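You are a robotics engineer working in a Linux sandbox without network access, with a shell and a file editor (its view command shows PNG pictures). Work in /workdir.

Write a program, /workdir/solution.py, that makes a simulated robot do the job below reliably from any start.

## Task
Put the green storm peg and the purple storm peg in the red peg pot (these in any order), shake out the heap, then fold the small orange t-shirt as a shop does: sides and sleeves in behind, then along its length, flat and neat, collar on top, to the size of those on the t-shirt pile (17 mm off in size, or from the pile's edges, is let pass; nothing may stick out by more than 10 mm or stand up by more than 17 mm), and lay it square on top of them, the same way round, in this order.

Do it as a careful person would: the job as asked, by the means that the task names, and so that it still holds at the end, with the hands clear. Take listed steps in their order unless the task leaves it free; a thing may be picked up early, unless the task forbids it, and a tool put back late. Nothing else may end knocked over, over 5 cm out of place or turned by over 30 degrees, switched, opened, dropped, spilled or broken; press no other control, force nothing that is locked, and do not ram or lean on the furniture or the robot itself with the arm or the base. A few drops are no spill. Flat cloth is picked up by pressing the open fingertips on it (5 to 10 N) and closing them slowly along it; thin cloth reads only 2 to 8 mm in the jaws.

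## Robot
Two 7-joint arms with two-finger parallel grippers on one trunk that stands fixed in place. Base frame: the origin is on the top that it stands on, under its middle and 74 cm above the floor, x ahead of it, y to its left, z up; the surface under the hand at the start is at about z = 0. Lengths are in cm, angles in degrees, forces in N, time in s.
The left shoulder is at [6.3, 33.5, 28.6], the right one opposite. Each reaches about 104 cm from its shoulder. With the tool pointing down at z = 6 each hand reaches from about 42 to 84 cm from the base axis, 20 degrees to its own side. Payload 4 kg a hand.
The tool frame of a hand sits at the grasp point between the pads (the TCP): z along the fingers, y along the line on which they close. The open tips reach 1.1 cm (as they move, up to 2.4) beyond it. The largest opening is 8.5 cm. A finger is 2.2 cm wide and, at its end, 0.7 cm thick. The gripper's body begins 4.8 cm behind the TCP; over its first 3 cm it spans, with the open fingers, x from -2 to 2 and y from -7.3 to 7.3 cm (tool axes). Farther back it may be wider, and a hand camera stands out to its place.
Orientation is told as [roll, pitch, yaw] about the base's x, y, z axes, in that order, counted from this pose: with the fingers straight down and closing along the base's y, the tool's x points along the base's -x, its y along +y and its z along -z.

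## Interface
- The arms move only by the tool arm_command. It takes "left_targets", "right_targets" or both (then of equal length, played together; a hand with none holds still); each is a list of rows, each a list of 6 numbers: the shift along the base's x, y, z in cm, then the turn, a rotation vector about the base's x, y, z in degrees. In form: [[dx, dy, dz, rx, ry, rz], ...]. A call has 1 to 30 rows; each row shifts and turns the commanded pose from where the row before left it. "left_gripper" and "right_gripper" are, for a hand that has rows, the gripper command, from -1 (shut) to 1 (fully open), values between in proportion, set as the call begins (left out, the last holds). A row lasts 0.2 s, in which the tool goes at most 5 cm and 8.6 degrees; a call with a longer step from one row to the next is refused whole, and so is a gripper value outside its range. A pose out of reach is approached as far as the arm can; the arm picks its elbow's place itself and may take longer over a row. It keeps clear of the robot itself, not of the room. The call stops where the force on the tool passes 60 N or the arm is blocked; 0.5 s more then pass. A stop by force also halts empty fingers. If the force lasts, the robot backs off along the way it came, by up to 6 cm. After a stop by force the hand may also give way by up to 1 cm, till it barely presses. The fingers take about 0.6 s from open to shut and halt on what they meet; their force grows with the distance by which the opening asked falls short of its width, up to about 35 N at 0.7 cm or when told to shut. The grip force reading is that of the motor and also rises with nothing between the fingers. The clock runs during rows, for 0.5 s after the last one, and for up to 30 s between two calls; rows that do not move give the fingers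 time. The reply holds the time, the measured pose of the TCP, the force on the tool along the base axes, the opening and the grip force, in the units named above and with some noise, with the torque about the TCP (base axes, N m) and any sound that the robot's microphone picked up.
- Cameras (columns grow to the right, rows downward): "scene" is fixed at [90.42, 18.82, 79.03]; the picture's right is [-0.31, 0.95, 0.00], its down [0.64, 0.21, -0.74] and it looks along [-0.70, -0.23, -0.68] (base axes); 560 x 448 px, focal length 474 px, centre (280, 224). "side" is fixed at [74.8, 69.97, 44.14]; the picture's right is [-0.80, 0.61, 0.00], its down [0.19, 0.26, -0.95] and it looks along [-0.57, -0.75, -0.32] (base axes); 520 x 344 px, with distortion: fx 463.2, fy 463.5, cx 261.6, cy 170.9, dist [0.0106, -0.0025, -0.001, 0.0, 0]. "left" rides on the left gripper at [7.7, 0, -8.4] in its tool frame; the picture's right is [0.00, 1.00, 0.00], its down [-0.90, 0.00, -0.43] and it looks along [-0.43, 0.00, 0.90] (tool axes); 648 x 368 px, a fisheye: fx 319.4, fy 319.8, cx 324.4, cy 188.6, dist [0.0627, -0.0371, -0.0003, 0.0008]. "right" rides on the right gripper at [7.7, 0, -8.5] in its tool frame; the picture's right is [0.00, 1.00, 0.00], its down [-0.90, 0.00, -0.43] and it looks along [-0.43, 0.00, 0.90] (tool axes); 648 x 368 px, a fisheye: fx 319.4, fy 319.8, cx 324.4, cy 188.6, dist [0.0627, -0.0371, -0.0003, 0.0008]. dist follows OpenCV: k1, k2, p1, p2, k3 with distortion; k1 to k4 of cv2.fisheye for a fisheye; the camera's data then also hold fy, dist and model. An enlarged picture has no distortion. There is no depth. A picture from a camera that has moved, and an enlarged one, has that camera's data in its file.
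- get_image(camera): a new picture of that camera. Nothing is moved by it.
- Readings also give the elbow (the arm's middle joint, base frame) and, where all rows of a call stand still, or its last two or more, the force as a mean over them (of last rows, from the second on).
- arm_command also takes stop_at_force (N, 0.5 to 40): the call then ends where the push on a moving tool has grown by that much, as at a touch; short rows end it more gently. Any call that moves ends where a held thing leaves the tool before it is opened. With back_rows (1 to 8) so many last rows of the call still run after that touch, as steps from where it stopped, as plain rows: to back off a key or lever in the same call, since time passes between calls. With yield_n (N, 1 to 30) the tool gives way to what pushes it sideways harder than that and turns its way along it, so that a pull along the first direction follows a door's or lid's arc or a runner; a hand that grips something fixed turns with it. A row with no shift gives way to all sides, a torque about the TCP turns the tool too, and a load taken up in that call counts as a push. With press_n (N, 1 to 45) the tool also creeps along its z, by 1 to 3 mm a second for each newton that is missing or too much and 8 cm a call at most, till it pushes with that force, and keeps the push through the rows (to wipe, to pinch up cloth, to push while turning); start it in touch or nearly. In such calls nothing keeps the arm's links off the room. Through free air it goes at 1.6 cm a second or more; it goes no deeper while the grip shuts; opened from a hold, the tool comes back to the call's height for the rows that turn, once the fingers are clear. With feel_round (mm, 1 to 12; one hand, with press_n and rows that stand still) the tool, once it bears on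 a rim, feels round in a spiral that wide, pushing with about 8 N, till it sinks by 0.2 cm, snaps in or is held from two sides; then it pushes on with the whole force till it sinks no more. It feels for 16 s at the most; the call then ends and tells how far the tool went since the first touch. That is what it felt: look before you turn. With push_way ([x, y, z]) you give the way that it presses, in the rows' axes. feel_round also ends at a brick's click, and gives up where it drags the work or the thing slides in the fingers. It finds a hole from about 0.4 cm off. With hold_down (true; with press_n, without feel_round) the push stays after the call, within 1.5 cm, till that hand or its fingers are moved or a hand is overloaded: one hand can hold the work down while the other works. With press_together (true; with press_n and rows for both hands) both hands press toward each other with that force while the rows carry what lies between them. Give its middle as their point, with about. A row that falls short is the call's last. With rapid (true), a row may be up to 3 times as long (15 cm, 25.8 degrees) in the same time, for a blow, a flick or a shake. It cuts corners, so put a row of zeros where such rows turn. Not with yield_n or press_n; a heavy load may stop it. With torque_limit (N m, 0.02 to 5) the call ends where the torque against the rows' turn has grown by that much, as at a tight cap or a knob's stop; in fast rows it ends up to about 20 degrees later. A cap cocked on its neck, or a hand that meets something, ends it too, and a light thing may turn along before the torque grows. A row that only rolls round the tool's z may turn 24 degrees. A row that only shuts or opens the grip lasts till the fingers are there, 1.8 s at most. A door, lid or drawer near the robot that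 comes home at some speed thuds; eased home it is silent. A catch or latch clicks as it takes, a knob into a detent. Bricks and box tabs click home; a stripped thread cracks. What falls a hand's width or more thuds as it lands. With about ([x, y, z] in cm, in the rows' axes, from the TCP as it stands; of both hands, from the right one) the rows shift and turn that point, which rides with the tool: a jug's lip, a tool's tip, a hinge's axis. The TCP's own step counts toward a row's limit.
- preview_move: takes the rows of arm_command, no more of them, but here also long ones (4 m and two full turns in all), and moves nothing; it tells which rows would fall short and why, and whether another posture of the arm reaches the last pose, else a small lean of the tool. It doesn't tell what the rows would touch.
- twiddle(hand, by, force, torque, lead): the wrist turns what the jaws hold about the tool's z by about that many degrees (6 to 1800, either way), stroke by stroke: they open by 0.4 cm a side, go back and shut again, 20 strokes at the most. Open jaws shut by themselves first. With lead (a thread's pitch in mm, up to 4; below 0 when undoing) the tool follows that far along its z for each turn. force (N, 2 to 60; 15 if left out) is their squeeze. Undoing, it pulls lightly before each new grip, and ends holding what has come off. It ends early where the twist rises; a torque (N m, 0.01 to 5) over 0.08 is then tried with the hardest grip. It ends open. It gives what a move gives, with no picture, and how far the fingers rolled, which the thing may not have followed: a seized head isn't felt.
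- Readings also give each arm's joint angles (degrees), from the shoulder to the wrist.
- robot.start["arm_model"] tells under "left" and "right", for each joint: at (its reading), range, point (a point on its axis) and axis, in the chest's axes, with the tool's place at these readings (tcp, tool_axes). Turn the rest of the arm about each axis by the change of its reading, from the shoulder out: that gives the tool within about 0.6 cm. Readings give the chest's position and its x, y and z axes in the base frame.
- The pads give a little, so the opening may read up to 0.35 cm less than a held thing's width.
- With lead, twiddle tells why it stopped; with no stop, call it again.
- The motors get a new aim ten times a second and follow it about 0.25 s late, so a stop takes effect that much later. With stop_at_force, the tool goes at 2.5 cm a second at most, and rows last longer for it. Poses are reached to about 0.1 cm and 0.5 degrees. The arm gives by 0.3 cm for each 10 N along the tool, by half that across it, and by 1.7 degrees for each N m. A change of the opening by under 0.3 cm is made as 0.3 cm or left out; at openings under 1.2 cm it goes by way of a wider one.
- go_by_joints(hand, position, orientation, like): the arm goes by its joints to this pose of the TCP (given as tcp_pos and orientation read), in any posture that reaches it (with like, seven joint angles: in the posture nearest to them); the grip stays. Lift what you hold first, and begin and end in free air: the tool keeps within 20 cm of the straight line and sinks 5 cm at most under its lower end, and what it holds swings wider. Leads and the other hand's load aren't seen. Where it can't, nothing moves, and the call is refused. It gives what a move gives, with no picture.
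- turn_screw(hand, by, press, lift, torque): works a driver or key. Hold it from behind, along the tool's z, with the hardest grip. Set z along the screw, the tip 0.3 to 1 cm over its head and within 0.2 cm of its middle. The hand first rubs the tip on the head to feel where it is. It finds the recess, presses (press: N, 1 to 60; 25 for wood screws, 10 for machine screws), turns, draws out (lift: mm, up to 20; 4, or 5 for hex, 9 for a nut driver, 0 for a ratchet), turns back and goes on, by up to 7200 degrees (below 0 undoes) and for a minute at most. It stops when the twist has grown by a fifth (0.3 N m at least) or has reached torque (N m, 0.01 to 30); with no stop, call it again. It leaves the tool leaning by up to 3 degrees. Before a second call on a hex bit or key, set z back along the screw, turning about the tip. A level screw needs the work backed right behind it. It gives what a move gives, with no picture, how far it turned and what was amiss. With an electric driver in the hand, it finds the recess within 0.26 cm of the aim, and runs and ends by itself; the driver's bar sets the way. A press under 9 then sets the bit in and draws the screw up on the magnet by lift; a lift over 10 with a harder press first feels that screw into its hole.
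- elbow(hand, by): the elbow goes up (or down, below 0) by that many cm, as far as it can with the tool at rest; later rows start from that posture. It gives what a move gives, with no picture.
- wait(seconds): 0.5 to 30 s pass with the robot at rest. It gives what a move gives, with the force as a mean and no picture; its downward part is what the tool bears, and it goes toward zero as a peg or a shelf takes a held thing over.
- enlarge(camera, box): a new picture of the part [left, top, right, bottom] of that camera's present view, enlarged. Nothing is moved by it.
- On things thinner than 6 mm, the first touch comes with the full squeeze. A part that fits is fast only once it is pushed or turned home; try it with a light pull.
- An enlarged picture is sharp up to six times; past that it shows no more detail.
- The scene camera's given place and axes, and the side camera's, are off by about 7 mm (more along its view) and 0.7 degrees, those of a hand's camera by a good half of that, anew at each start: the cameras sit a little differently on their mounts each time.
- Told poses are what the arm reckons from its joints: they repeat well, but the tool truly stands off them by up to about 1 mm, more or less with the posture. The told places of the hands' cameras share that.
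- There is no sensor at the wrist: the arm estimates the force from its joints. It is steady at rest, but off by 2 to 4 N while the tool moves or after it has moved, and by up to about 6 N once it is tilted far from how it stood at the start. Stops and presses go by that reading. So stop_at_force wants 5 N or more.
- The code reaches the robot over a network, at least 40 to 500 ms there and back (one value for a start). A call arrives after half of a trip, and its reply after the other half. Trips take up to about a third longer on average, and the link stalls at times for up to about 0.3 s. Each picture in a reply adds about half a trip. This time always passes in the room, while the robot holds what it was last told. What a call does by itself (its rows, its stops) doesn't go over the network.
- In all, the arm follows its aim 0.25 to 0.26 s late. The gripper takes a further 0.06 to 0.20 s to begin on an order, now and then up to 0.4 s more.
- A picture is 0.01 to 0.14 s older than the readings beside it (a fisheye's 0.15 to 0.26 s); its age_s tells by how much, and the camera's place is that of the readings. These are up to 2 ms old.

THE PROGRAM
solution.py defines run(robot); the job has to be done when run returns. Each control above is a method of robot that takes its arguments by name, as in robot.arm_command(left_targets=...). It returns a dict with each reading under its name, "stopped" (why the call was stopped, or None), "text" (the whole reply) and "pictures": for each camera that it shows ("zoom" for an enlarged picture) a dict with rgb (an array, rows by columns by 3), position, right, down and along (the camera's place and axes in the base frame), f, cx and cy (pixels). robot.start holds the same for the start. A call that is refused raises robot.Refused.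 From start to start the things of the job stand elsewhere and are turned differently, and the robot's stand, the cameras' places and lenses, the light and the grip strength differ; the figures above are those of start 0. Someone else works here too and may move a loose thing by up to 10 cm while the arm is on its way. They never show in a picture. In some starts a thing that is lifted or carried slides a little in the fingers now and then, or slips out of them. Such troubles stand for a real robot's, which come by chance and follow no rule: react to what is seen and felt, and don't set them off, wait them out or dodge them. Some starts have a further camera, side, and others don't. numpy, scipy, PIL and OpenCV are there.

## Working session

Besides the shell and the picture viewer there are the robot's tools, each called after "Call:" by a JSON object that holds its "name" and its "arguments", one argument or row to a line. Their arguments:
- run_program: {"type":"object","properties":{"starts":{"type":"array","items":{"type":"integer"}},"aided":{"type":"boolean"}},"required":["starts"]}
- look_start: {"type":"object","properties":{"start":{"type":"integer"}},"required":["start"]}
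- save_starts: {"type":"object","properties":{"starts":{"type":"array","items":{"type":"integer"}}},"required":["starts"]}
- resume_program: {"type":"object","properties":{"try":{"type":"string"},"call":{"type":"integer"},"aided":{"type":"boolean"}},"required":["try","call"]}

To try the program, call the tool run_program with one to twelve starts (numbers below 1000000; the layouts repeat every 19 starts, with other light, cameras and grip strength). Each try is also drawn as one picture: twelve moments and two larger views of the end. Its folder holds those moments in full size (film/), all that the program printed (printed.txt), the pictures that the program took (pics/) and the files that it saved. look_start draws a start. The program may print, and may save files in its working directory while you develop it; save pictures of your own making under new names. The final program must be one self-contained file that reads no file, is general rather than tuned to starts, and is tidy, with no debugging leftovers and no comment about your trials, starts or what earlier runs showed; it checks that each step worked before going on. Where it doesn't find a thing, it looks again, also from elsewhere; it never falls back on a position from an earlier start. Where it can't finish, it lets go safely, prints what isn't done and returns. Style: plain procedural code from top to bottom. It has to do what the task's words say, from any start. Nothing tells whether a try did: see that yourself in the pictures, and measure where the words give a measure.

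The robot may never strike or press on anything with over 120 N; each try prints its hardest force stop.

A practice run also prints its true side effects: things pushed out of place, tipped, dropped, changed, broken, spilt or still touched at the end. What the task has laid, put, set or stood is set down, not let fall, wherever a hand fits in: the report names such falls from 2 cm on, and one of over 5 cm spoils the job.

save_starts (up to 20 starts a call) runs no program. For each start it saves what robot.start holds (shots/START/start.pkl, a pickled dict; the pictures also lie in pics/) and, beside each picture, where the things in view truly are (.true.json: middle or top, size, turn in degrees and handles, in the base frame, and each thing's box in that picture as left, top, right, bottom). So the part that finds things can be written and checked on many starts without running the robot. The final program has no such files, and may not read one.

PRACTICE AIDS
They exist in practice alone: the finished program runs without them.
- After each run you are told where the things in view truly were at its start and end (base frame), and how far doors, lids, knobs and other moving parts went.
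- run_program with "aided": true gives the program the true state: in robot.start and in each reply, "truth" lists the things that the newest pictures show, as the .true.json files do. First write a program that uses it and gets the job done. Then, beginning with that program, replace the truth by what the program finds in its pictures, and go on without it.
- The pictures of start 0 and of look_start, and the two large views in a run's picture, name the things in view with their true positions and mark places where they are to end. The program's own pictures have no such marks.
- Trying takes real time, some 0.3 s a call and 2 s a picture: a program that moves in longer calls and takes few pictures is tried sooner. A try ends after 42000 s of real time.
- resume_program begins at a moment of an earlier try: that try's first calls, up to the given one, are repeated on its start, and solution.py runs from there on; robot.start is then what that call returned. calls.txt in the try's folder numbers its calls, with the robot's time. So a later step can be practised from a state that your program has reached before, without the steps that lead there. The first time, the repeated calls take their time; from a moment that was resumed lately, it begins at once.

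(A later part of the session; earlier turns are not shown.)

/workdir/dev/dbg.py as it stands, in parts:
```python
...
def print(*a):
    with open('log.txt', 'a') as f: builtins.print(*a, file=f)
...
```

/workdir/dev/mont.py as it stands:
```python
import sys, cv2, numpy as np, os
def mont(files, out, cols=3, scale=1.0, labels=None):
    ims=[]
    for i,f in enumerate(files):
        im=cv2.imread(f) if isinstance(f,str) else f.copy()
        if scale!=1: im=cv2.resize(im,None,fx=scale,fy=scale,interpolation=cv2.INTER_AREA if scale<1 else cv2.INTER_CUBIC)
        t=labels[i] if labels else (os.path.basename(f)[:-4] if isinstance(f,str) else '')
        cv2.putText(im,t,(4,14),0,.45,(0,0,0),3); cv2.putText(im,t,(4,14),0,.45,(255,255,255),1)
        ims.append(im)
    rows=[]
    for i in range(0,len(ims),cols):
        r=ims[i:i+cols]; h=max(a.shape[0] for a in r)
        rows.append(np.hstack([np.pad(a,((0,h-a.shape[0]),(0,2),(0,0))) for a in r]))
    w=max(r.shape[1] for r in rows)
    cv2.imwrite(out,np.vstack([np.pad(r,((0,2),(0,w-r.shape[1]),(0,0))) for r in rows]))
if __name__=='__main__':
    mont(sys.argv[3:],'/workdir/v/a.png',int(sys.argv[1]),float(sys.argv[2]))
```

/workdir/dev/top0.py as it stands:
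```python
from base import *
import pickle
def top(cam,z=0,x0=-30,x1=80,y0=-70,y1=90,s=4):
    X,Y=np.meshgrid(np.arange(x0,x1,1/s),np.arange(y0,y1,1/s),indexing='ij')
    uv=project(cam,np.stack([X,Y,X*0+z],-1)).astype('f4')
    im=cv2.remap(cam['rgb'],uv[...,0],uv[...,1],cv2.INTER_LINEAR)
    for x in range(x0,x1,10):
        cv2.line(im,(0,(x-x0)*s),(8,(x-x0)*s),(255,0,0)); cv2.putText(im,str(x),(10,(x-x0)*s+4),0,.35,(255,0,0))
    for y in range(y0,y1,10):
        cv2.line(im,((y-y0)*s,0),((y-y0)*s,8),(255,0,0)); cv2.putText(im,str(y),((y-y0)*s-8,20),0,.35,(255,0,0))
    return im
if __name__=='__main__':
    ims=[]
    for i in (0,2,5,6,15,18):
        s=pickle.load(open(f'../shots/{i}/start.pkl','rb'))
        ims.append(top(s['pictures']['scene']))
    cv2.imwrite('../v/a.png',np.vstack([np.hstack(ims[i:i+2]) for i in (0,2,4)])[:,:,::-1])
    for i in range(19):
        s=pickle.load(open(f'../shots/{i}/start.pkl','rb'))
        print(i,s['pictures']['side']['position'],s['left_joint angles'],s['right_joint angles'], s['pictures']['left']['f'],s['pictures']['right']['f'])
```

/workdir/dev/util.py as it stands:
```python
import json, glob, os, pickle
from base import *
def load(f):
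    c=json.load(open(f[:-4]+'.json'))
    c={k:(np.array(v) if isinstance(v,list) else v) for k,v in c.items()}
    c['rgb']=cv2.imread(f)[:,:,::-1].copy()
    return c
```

View /workdir/v/a.png

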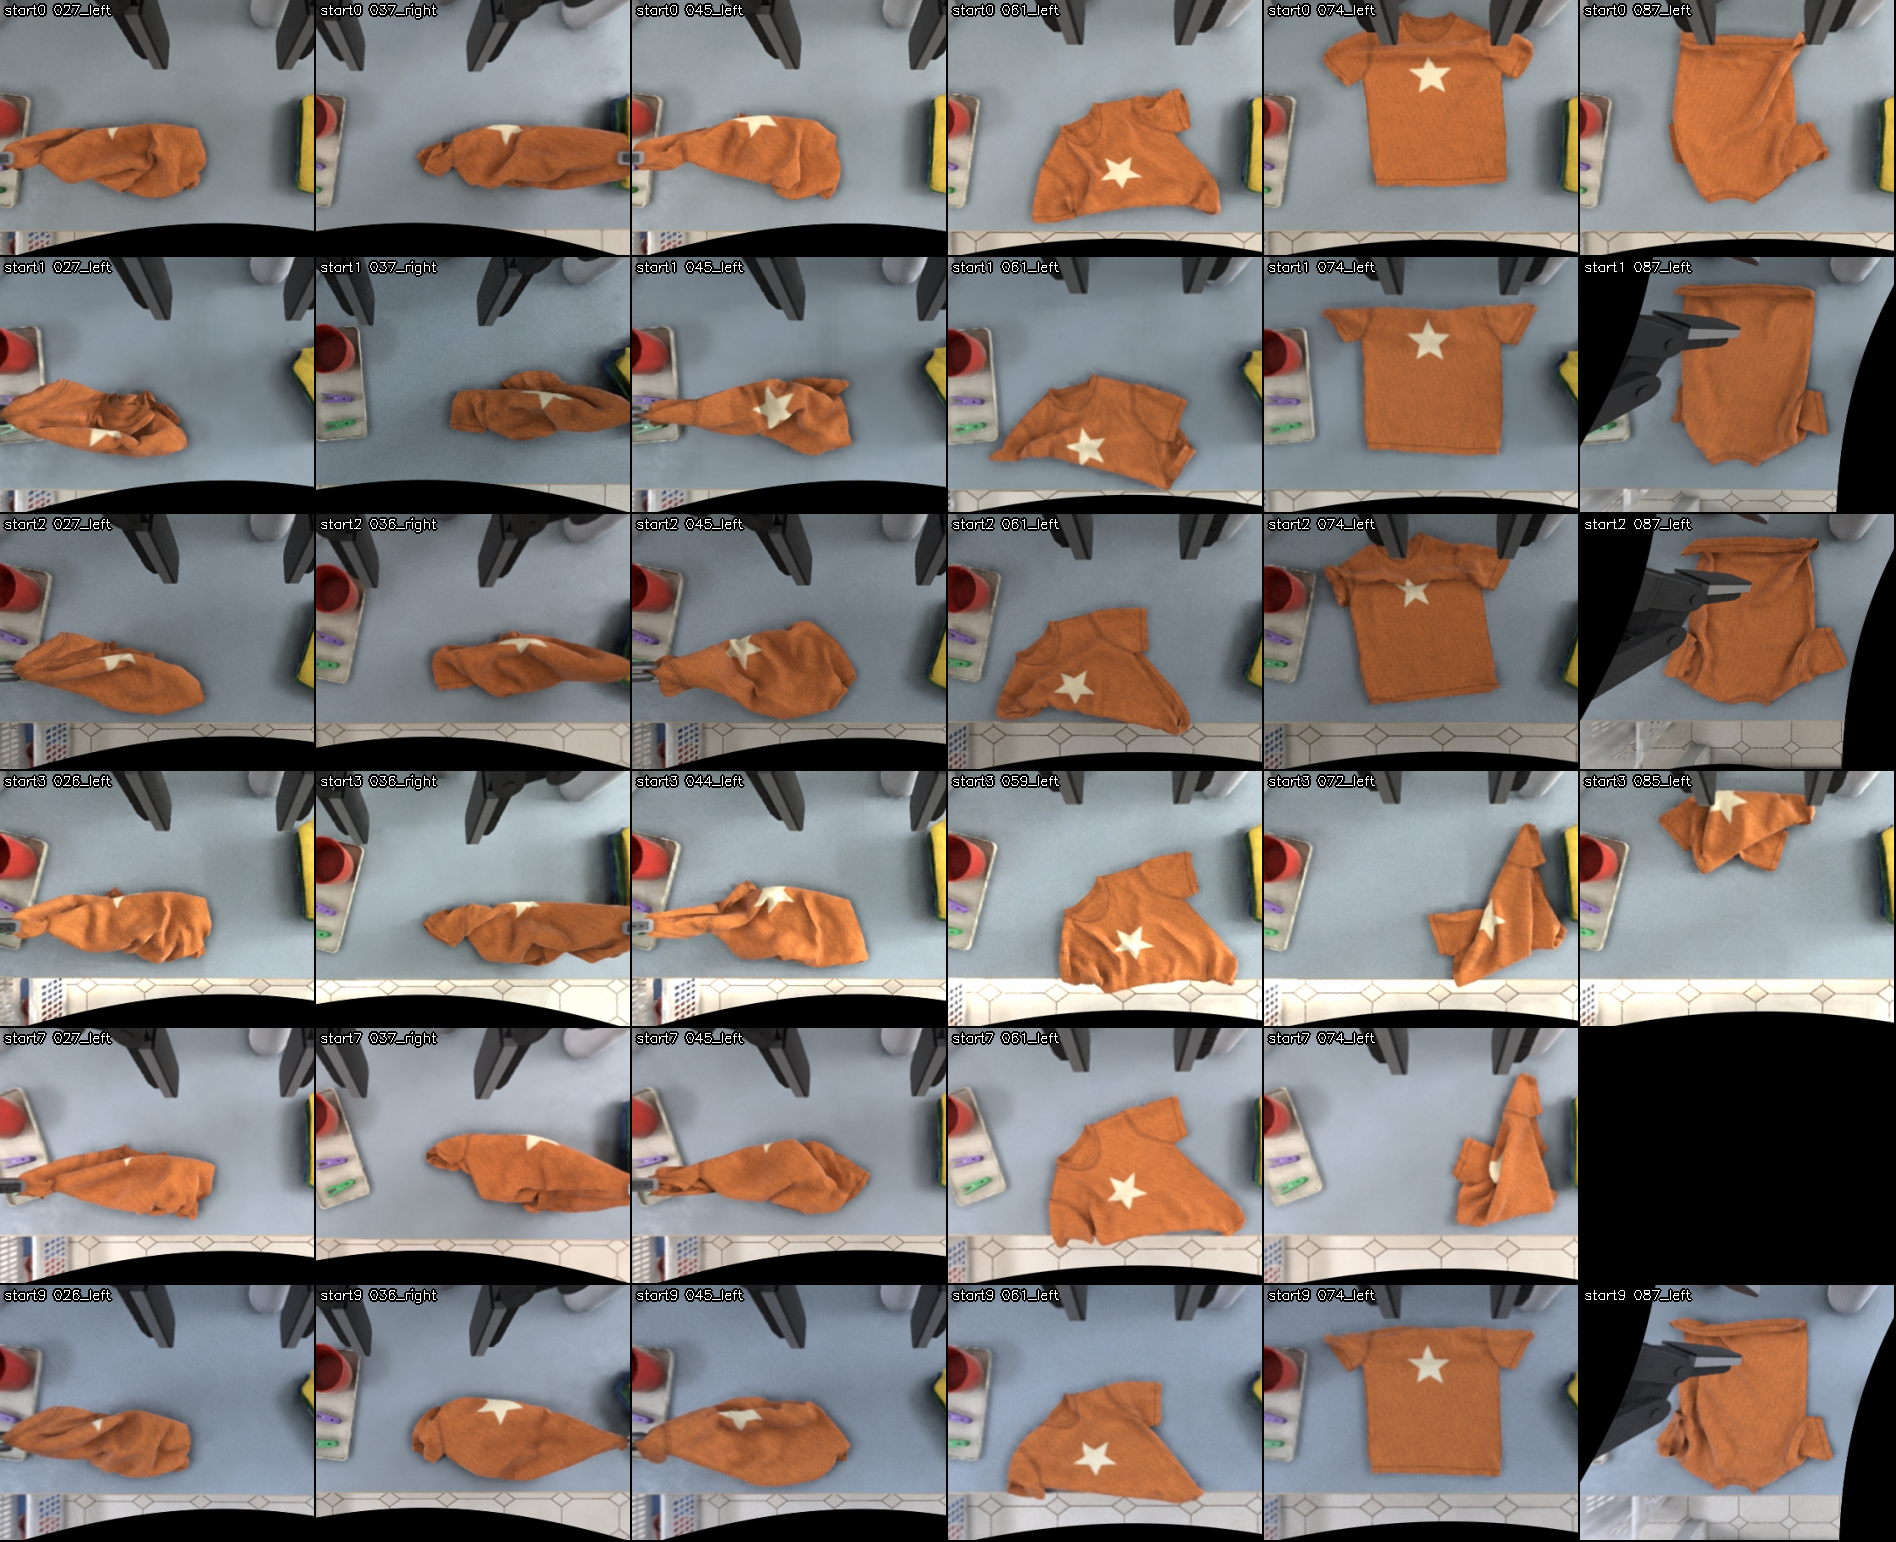

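```bash
cd /workdir/dev; cat > lg.py <<'EOF'
import sys,re
t=open(sys.argv[1]).read()
t=t.replace('\n   l ',' | L').replace('\n   r ',' R').replace('\n   own',' | own')
for l in t.split('\n')[int(sys.argv[2]):int(sys.argv[3])]:
    if 'o' not in (sys.argv[4:] or [''])[0]: l=l.split('| own')[0]
    if 'f' not in (sys.argv[4:] or [''])[0]: l=re.sub(r' F \[[^\]]*\]','',l)
    l=re.sub(r'(\d)\.0\b',r'\1',l).replace(', ',',').replace('None []','').replace('-0,','0,').replace('-0]','0]')
    print(l[:420])
EOF
python3 lg.py ../runs/005_start1/log.txt 0 70; grep -h "reach" ../runs/005_start*/log.txt | cut -c1-220; python3 lg.py ../runs/005_start3/log.txt 30 38 o
```

```text
wall 1798845056.2275054 {'scoop': False,'w': 3.5,'dx': 0}
yc 9
== look real 26 t 27.6  | L[29.9,13,52,180,13.8,-0.2] w 8.51 q [24,-4,-23,72,8,102,-44] R[38,-32,45.1,200,-0.3,0] w 8.51 q [-1,2,-2,78,0,100,18] 
== down real 39 t 34.3  | L[38,43.9,38,179.9,0.1,0.2] w 8.51 q [-1,3,19,90,-1,87,20] R[43,4.2,2.8,225.9,0.3,0] w 3.48 q [37,49,-14,89,16,44,-12] 
== press real 55 t 35.3  | L[38,43.9,38,179.9,0.2,0.2] w 8.51 q [-1,3,19,90,-1,87,20] R[43,4.2,2.7,225.9,0.4,0.1] w 3.48 q [37,49,-14,89,16,43,-12] 
== shut real 98 t 37.1  | L[37.9,43.9,38.1,179.9,0.2,0.2] w 8.51 q [-1,3,19,90,-1,87,20] R[43,4.4,2.8,226,0.2,0.2] w 0.67 q [37,49,-14,89,16,44,-11] 
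== hung real 238 t 43.2  | L[36.2,51.1,37.9,179.9,0.1,0.2] w 6.03 q [-9,5,25,89,-2,87,34] R[39.9,26.7,59.6,90.3,4.2,48] w 0.52 q [50,30,2,30,-28,79,-142] 
== tail real 301 t 47.1  | L[31.9,23,38,180.1,14,-0.2] w 6.03 q [9,-15,-13,106,2,75,-22] R[40,-14,15,89.9,0.1,35.2] w 0.52 q [6,24,5,124,-56,47,-46] 
tip [48.4 13.8] [-0.46295306 -0.8863828 ] length 39.04337618115359
== down real 351 t 50  | L[47.5,12,2.9,242.6,-0.2,-0.1] w 3.55 q [21,43,-8,102,9,36,-97] R[40.1,-14,15,89.9,0.2,35.2] w 0.52 q [6,24,5,124,-56,47,-46] 
== press real 367 t 51  | L[47.5,12,2.8,242.6,-0.2,-0.2] w 3.55 q [21,43,-8,102,9,35,-97] R[40.1,-14,15,89.9,0.2,35.2] w 0.52 q [6,24,5,124,-56,47,-46] 
== shut real 465 t 56.8  | L[47.6,12,2.8,242.6,0,-0.1] w 0.78 q [22,43,-8,102,9,35,-97] R[40.1,-14,15,89.9,0.2,35.2] w 0.52 q [6,24,5,124,-56,47,-46] 
== hung real 517 t 61.3  | L[39.9,-9,59.8,270.2,0,-39.9] w 0.48 q [22,19,-20,44,-23,91,-136] R[36,-33,38.1,179.5,0.1,0] w 6.07 q [7,-2,7,95,0,87,0] 
== shaken real 559 t 64.7  | L[40,-9,60.1,270.2,0,-40] w 0.48 q [23,19,-19,42,-24,92,-136] R[36,-33,38.1,179.5,0.1,0] w 6.07 q [7,-2,7,95,0,87,0] 
== tail real 601 t 68.5  | L[40,32,14.9,270.1,0,-35.2] w 0.48 q [-28,28,-1,117,-36,59,-38] R[31.9,-5,38,180.2,14,-0.3] w 6.07 q [33,4,-26,91,14,79,-60] 
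tip [44.   1.8] [-0.61845996  0.78581631] length 40.49611942526459
== down real 653 t 73  | L[40,32,14.9,270.1,0,-35.1] w 0.48 q [-27,28,-1,117,-36,59,-38] R[42.9,3.3,2.8,308.1,0,-0.1] w 3.48 q [24,53,-36,90,38,49,54] 
== press real 670 t 74.2  | L[40,32,14.9,270.1,0,-35.1] w 0.48 q [-27,28,-1,117,-36,59,-38] R[42.9,3.3,2.5,308.1,0.1,0] w 3.48 q [24,54,-35,90,38,49,54] 
== shut real 699 t 76.6  | L[40,32,14.9,270.1,0,-35.1] w 0.48 q [-27,28,-1,117,-36,59,-38] R[43,3.4,2.6,308.2,0.3,0.1] w 0.37 q [24,53,-35,90,38,49,54] 
== hung real 742 t 81  | L[36.1,51,38,180.1,-0.1,-0.2] w 6.03 q [-34,5,-4,88,0,87,31] R[39.9,26.9,59.5,270.2,3.8,47.7] w 0.33 q [37,35,-46,28,10,78,26] 
== tail real 781 t 85.6  | L[32,23,37.9,180,14,0.1] w 6.03 q [-23,-18,-33,106,-7,75,-9] R[40,-13.9,15.1,269.8,0.1,35.3] w 0.33 q [-40,40,-61,122,-1,27,79] 
tip [47.8 21.4] [-0.49972245 -0.86618559] length 46.15694262517228
== down real 813 t 88.9  | L[46.9,19.6,2.8,239.9,0,0.2] w 3.51 q [5,42,-20,109,24,33,-100] R[40,-14,15.1,269.8,0.1,35.3] w 0.33 q [-40,40,-61,122,-1,27,79] 
== press real 825 t 89.9  | L[46.9,19.6,2.6,239.9,0.1,0.2] w 3.51 q [5,42,-19,109,25,33,-100] R[40,-14,15.1,269.8,0.1,35.3] w 0.33 q [-40,40,-61,122,-1,27,79] 
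== shut real 855 t 92.1  | L[46.9,19.6,2.7,239.8,0.2,-0.2] w 0.55 q [5,42,-20,109,24,32,-100] R[40,-14,15.2,269.8,0.1,35.3] w 0.33 q [-40,40,-61,122,-1,27,79] 
== spread real 888 t 94.8  | L[43.9,28.1,35.7,269.6,-0.5,-24.8] w 0.48 q [-40,14,-36,89,-16,82,-82] R[44,-10,36,232,0,25.1] w 0.33 q [-23,18,-51,88,-9,70,29] 
== taut real 928 t 98.1 stopped in row 14 (right hand): the force on the tool changed by as much as was asked; the commanded pose now lies on the row's line,as far along as the tool got [] | L[43.9,33.5,35.7,270,-0.4,-25] w 0.41 q [-44,16,-33,87,-16,86,-76] R[44,-15.5,36,232.1,-0.1,25.2] w 0.33 q [-32,16,-51,90,-12,73,38] 
span 48.99
== lifted real 950 t 100.1  | L[44,31.7,33,270.1,0,-19.9] w 0.41 q [-39,14,-33,92,-12,79,-80] R[44.1,-13.6,33,232.1,0,20.1] w 0.33 q [-23,17,-48,91,-6,69,31] 
== shaken real 982 t 103.2  | L[34,31.5,33,270,0,-19.9] w 0.41 q [-49,0,-30,106,-19,81,-67] R[33.9,-13.5,32.9,232.2,0.2,19.6] w 0.33 q [-35,0,-52,106,-20,69,42] 
== laid real 1022 t 107  | L[50.1,32.3,4.4,269.9,0,-0.3] w 0.41 q [-11,40,-17,106,18,36,-107] R[50,-14.4,4.5,232.2,-0.3,0.4] w 0.33 q [6,45,-26,98,27,43,7] 
== released real 1035 t 109.3  | L[52,32.5,16.6,269.8,-0.1,0.2] w 4 q [-14,31,-21,96,13,56,-102] R[52,-14.6,16.5,231.7,-0.1,-0.1] w 4.03 q [3,37,-31,88,20,61,13] 
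== look real 1038 t 112.8  | L[29.9,13,51.9,180.1,13.9,0.1] w 4 q [-7,-6,-48,72,5,101,-40] R[38.2,-32,45,200.1,-0.1,0.3] w 4.03 q [-20,2,-23,78,1,100,18] 
== down real 1045 t 118.9  | L[38.4,23.3,2.8,134.9,-0.4,0.3] w 3.51 q [2,36,-20,126,31,23,-2] R[50,-16.8,2.8,263.5,0,0] w 3.51 q [-2,49,-34,101,39,43,30] 
== press real 1053 t 119.9  | L[38.4,23.3,2.7,134.9,-0.3,0.3] w 3.51 q [2,36,-19,126,31,22,-2] R[50.1,-16.8,2.6,263.5,0,0] w 3.55 q [-2,49,-34,101,39,43,30] 
== shut real 1119 t 125.7  | L[38.4,23.3,2.7,134.8,0.4,0.1] w 0.7 q [3,36,-18,127,32,21,-3] R[50,-16.7,2.7,263.6,0.1,0.3] w 0.41 q [-2,49,-34,101,39,42,30] 
== lifted real 1158 t 129  | L[43.9,30,37.8,107,-0.4,-19.6] w 0.37 q [-48,16,-49,84,-8,86,74] R[44,-12.1,37.5,253.7,-0.1,19.9] w 0.41 q [-26,20,-59,83,0,76,44] 
== laid real 1218 t 134.3  | L[18,31,4.5,106.7,-24.6,4.2] w 0.37 q [-10,36,-27,142,25,33,34] R[18,-12.9,4.6,253.2,-1.6,-2.5] w 0.41 q [42,29,-22,141,35,18,-22] 
== released real 1228 t 136.7  | L[20,31,16.6,106.5,-24.6,4] w 4.03 q [-25,16,-40,131,8,62,52] R[20,-12.9,16.6,253.2,-1.6,-2.4] w 4 q [15,10,-45,130,10,47,7] 
== look real 1230 t 139.5  | L[30,13,52,179.9,14.1,0.1] w 4.03 q [-43,-16,-62,72,-9,102,-23] R[38,-32,44.9,200.1,-0.1,0.3] w 4 q [-15,2,-17,78,0,100,18] 
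== down real 1242 t 145.6  | L[48.3,23.5,2.8,226.1,-0.4,0.1] w 3.55 q [-9,46,-33,108,38,39,-93] R[46.9,-3.6,2.8,136.2,0.2,0.1] w 3.51 q [29,46,-10,94,12,40,-89] 
== press real 1249 t 146.6  | L[48.4,23.5,2.5,226,-0.1,-0.1] w 3.55 q [-9,46,-32,108,38,38,-93] R[46.9,-3.6,2.5,136.2,0.3,0.1] w 3.51 q [29,47,-10,94,12,40,-89] 
== shut real 1295 t 151.2  | L[48.4,23.4,2.6,226,0.1,-0.2] w 0.33 q [-9,46,-32,108,38,38,-93] R[47.1,-3.5,2.6,136.3,0.3,0.3] w 0.41 q [29,47,-10,94,12,40,-89] 
== lifted real 1330 t 155  | L[43.8,21.6,47.7,290.3,-0.3,-20.1] w 0.33 q [-29,14,-41,67,-11,99,-124] R[43.9,-3.6,47.6,70.1,-0.3,20.1] w 0.37 q [24,17,-3,59,-17,95,-140] 
== laid real 1380 t 160.9  | L[14.1,22.5,4.6,290,-13.7,18.4] w 0.33 q [44,33,-11,142,11,29,-176] R[14.1,-4.5,4.5,430.3,-0.1,0.1] w 0.37 q [82,29,11,134,-18,18,-165] 
== released real 1393 t 163.3  | L[16.1,22.5,16.6,289.9,-13.7,18.2] w 4 q [43,10,-7,132,3,60,-162] R[16,-4.5,16.5,430.3,-0.1,0.1] w 3.96 q [99,12,34,125,-9,45,-169] 
== look real 1395 t 166.3 None ["right hand out of reach,approached as far as the arm can: row 10 (row 10: the arm would meet the robot's body; short by 0.5 cm and 3 degrees)"] | L[21.1,19.1,29.2,250.6,-3.6,11.8] w 4 q [41,-4,-8,114,4,81,-121] R[23.6,-14,26.4,350.6,-0.2,-0.1] w 3.96 q [119,43,123,120,-35,88,-175] 
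wall 1798846452.9006026

== look real 1395 t 166.3 None ["right hand out of reach, approached as far as the arm can: row 10 (row 10: the arm would meet the robot's body; short by 0.5 cm and 3.0 degrees)"]
== look real 2135 t 178.1 None ["right hand out of reach, approached as far as the arm can: row 10 (row 10: the arm would meet the robot's body; short by 1.2 cm and 6.0 degrees)"]
== lifted real 742 t 96.9 None ['left hand out of reach, approached as far as the arm can: row 3 (row 3: joint 1, 6 at its end (1 is at the shoulder); short by 0.8 cm and 0.0 degrees)']
== look real 1359 t 168.8 None ["right hand out of reach, approached as far as the arm can: row 10 (row 10: the arm would meet the robot's body; short by 0.7 cm and 3.0 degrees)"]
== laid real 800 t 96.1  | L[50,35,4.4,179.5,0,-0.3] w 0.37 q [-19,42,-25,106,27,38,-21] R[49.8,-15.9,4.5,192.8,0,0.7] w 0.24 q [-10,54,-53,100,52,54,-52] | own [[38.2,13.5,0.2],[51.4,35.4,0.7],[24.2,24.6,0.6],[49.3,-16,2.1]] neck [32,0.6,0.2] open 0.66 top 3.5
== released real 828 t 98.8  | L[52,35.2,16.5,179.4,0.1,0] w 4.05 q [-23,32,-31,95,19,57,-14] R[52,-16.1,16.5,192.4,0,0.1] w 4.05 q [-13,47,-60,89,42,70,-42] | own [[38.2,14.9,0.2],[52.3,36.5,0.3],[23.3,25.7,0.5],[56.4,-1,-4.2]] neck [34,2.1,0.2] open 0.63 top 3.3
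== look real 837 t 102.1  | L[30.1,13.4,52,180.4,13.8,0.1] w 4.05 q [-15,-7,-52,72,3,101,-37] R[38,-32.1,45,199.8,0.1,-0.4] w 4.05 q [-64,21,-96,78,22,104,-7] | own [[38.2,14.9,0.2],[52.3,36.5,0.3],[23.3,25.7,0.5],[56.2,-1,-4.3]] neck [34,2.1,0.2] open 0.63 top 3.3
== down real 853 t 109.5  | L[24.3,25.2,2.9,245.2,-8.9,4.1] w 4.05 q [12,32,-15,142,26,18,-116] R[55,-0.7,2.9,262.3,-0.1,-0.1] w 4.05 q [7,70,-63,73,62,72,12] | own [[38.2,14.9,0.2],[52.3,36.5,0.3],[23.4,25.7,0.4],[56.4,-1.3,-4.2]] neck [34,2.1,0.2] open 0.63 top 3.3
== press real 862 t 110.5  | L[24.3,25.2,2.8,245.1,-8.8,3.6] w 4.08 q [12,32,-15,142,26,17,-115] R[55,-0.7,2.5,262.3,-0.2,-0.1] w 4.08 q [7,71,-62,73,62,72,12] | own [[38.2,14.9,0.2],[52.3,36.5,0.3],[23.4,25.7,0.4],[56.7,-1.6,-3.9]] neck [34,2.1,0.2] open 0.63 top 3.3
== shut real 881 t 112.5  | L[24.3,25.2,2.7,245,-8.7,3.7] w 0.17 q [12,33,-14,143,26,17,-116] R[55.1,-0.8,0.9,262.3,-0.2,-0.1] w 0 q [7,72,-62,73,63,70,12] | own [[38.2,14.9,0.2],[51.6,37.2,0.3],[23.7,25.2,0.2],[55.6,-2.4,-6.6]] neck [34.9,3.1,0.8] open 0.63 top 3.2
== lifted real 912 t 116.3  | L[43.9,30.6,37.8,196.7,-0.2,-19.6] w 0.14 q [-32,12,-25,84,-14,88,-8] R[44,-11.5,38,163.5,0.1,19.7] w 0 q [-32,27,-76,82,11,78,-57] | own [[38.4,17,0.9],[40.8,36.7,0.6],[44.5,30,34.8],[37.9,6.2,1]] neck [37.4,28.5,10.9] open 0.28 top 35.8
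== laid real 979 t 121.7  | L[18.2,31.4,4.6,196.7,-24.9,2.9] w 0.07 q [-4,34,-14,142,13,31,-39] R[18,-12.5,4.4,163.5,-1.2,-1.4] w 0 q [36,30,-30,142,48,19,-126] | own [[38,16.5,0.8],[39.2,38.6,1],[17.9,32,1.9],[37.8,9.8,0.9]] neck [39.8,35,0.6] open 0.38 top 4.5
```

```bash
cd /workdir/dev; python3 - <<'EOF'
from util import *
from top0 import top
from mont import mont
ims=[top(load(f),0.3,5,60,-25,40,14)[:,:,::-1] for f in ('../runs/005_start0/pics/074_left.png','../runs/005_start7/pics/061_left.png')]
z=sorted(glob.glob('../runs/005_start0/pics/*zoom.png'))[-1]
ims.append(top(load(z),0.3,5,60,-25,40,14)[:,:,::-1])
ims.append(top(load('../runs/005_start9/pics/074_left.png'),0.3,5,60,-25,40,14)[:,:,::-1])
mont([np.ascontiguousarray(i) for i in ims],'../v/a.png',2)
EOF
```

```text
(no output)
```

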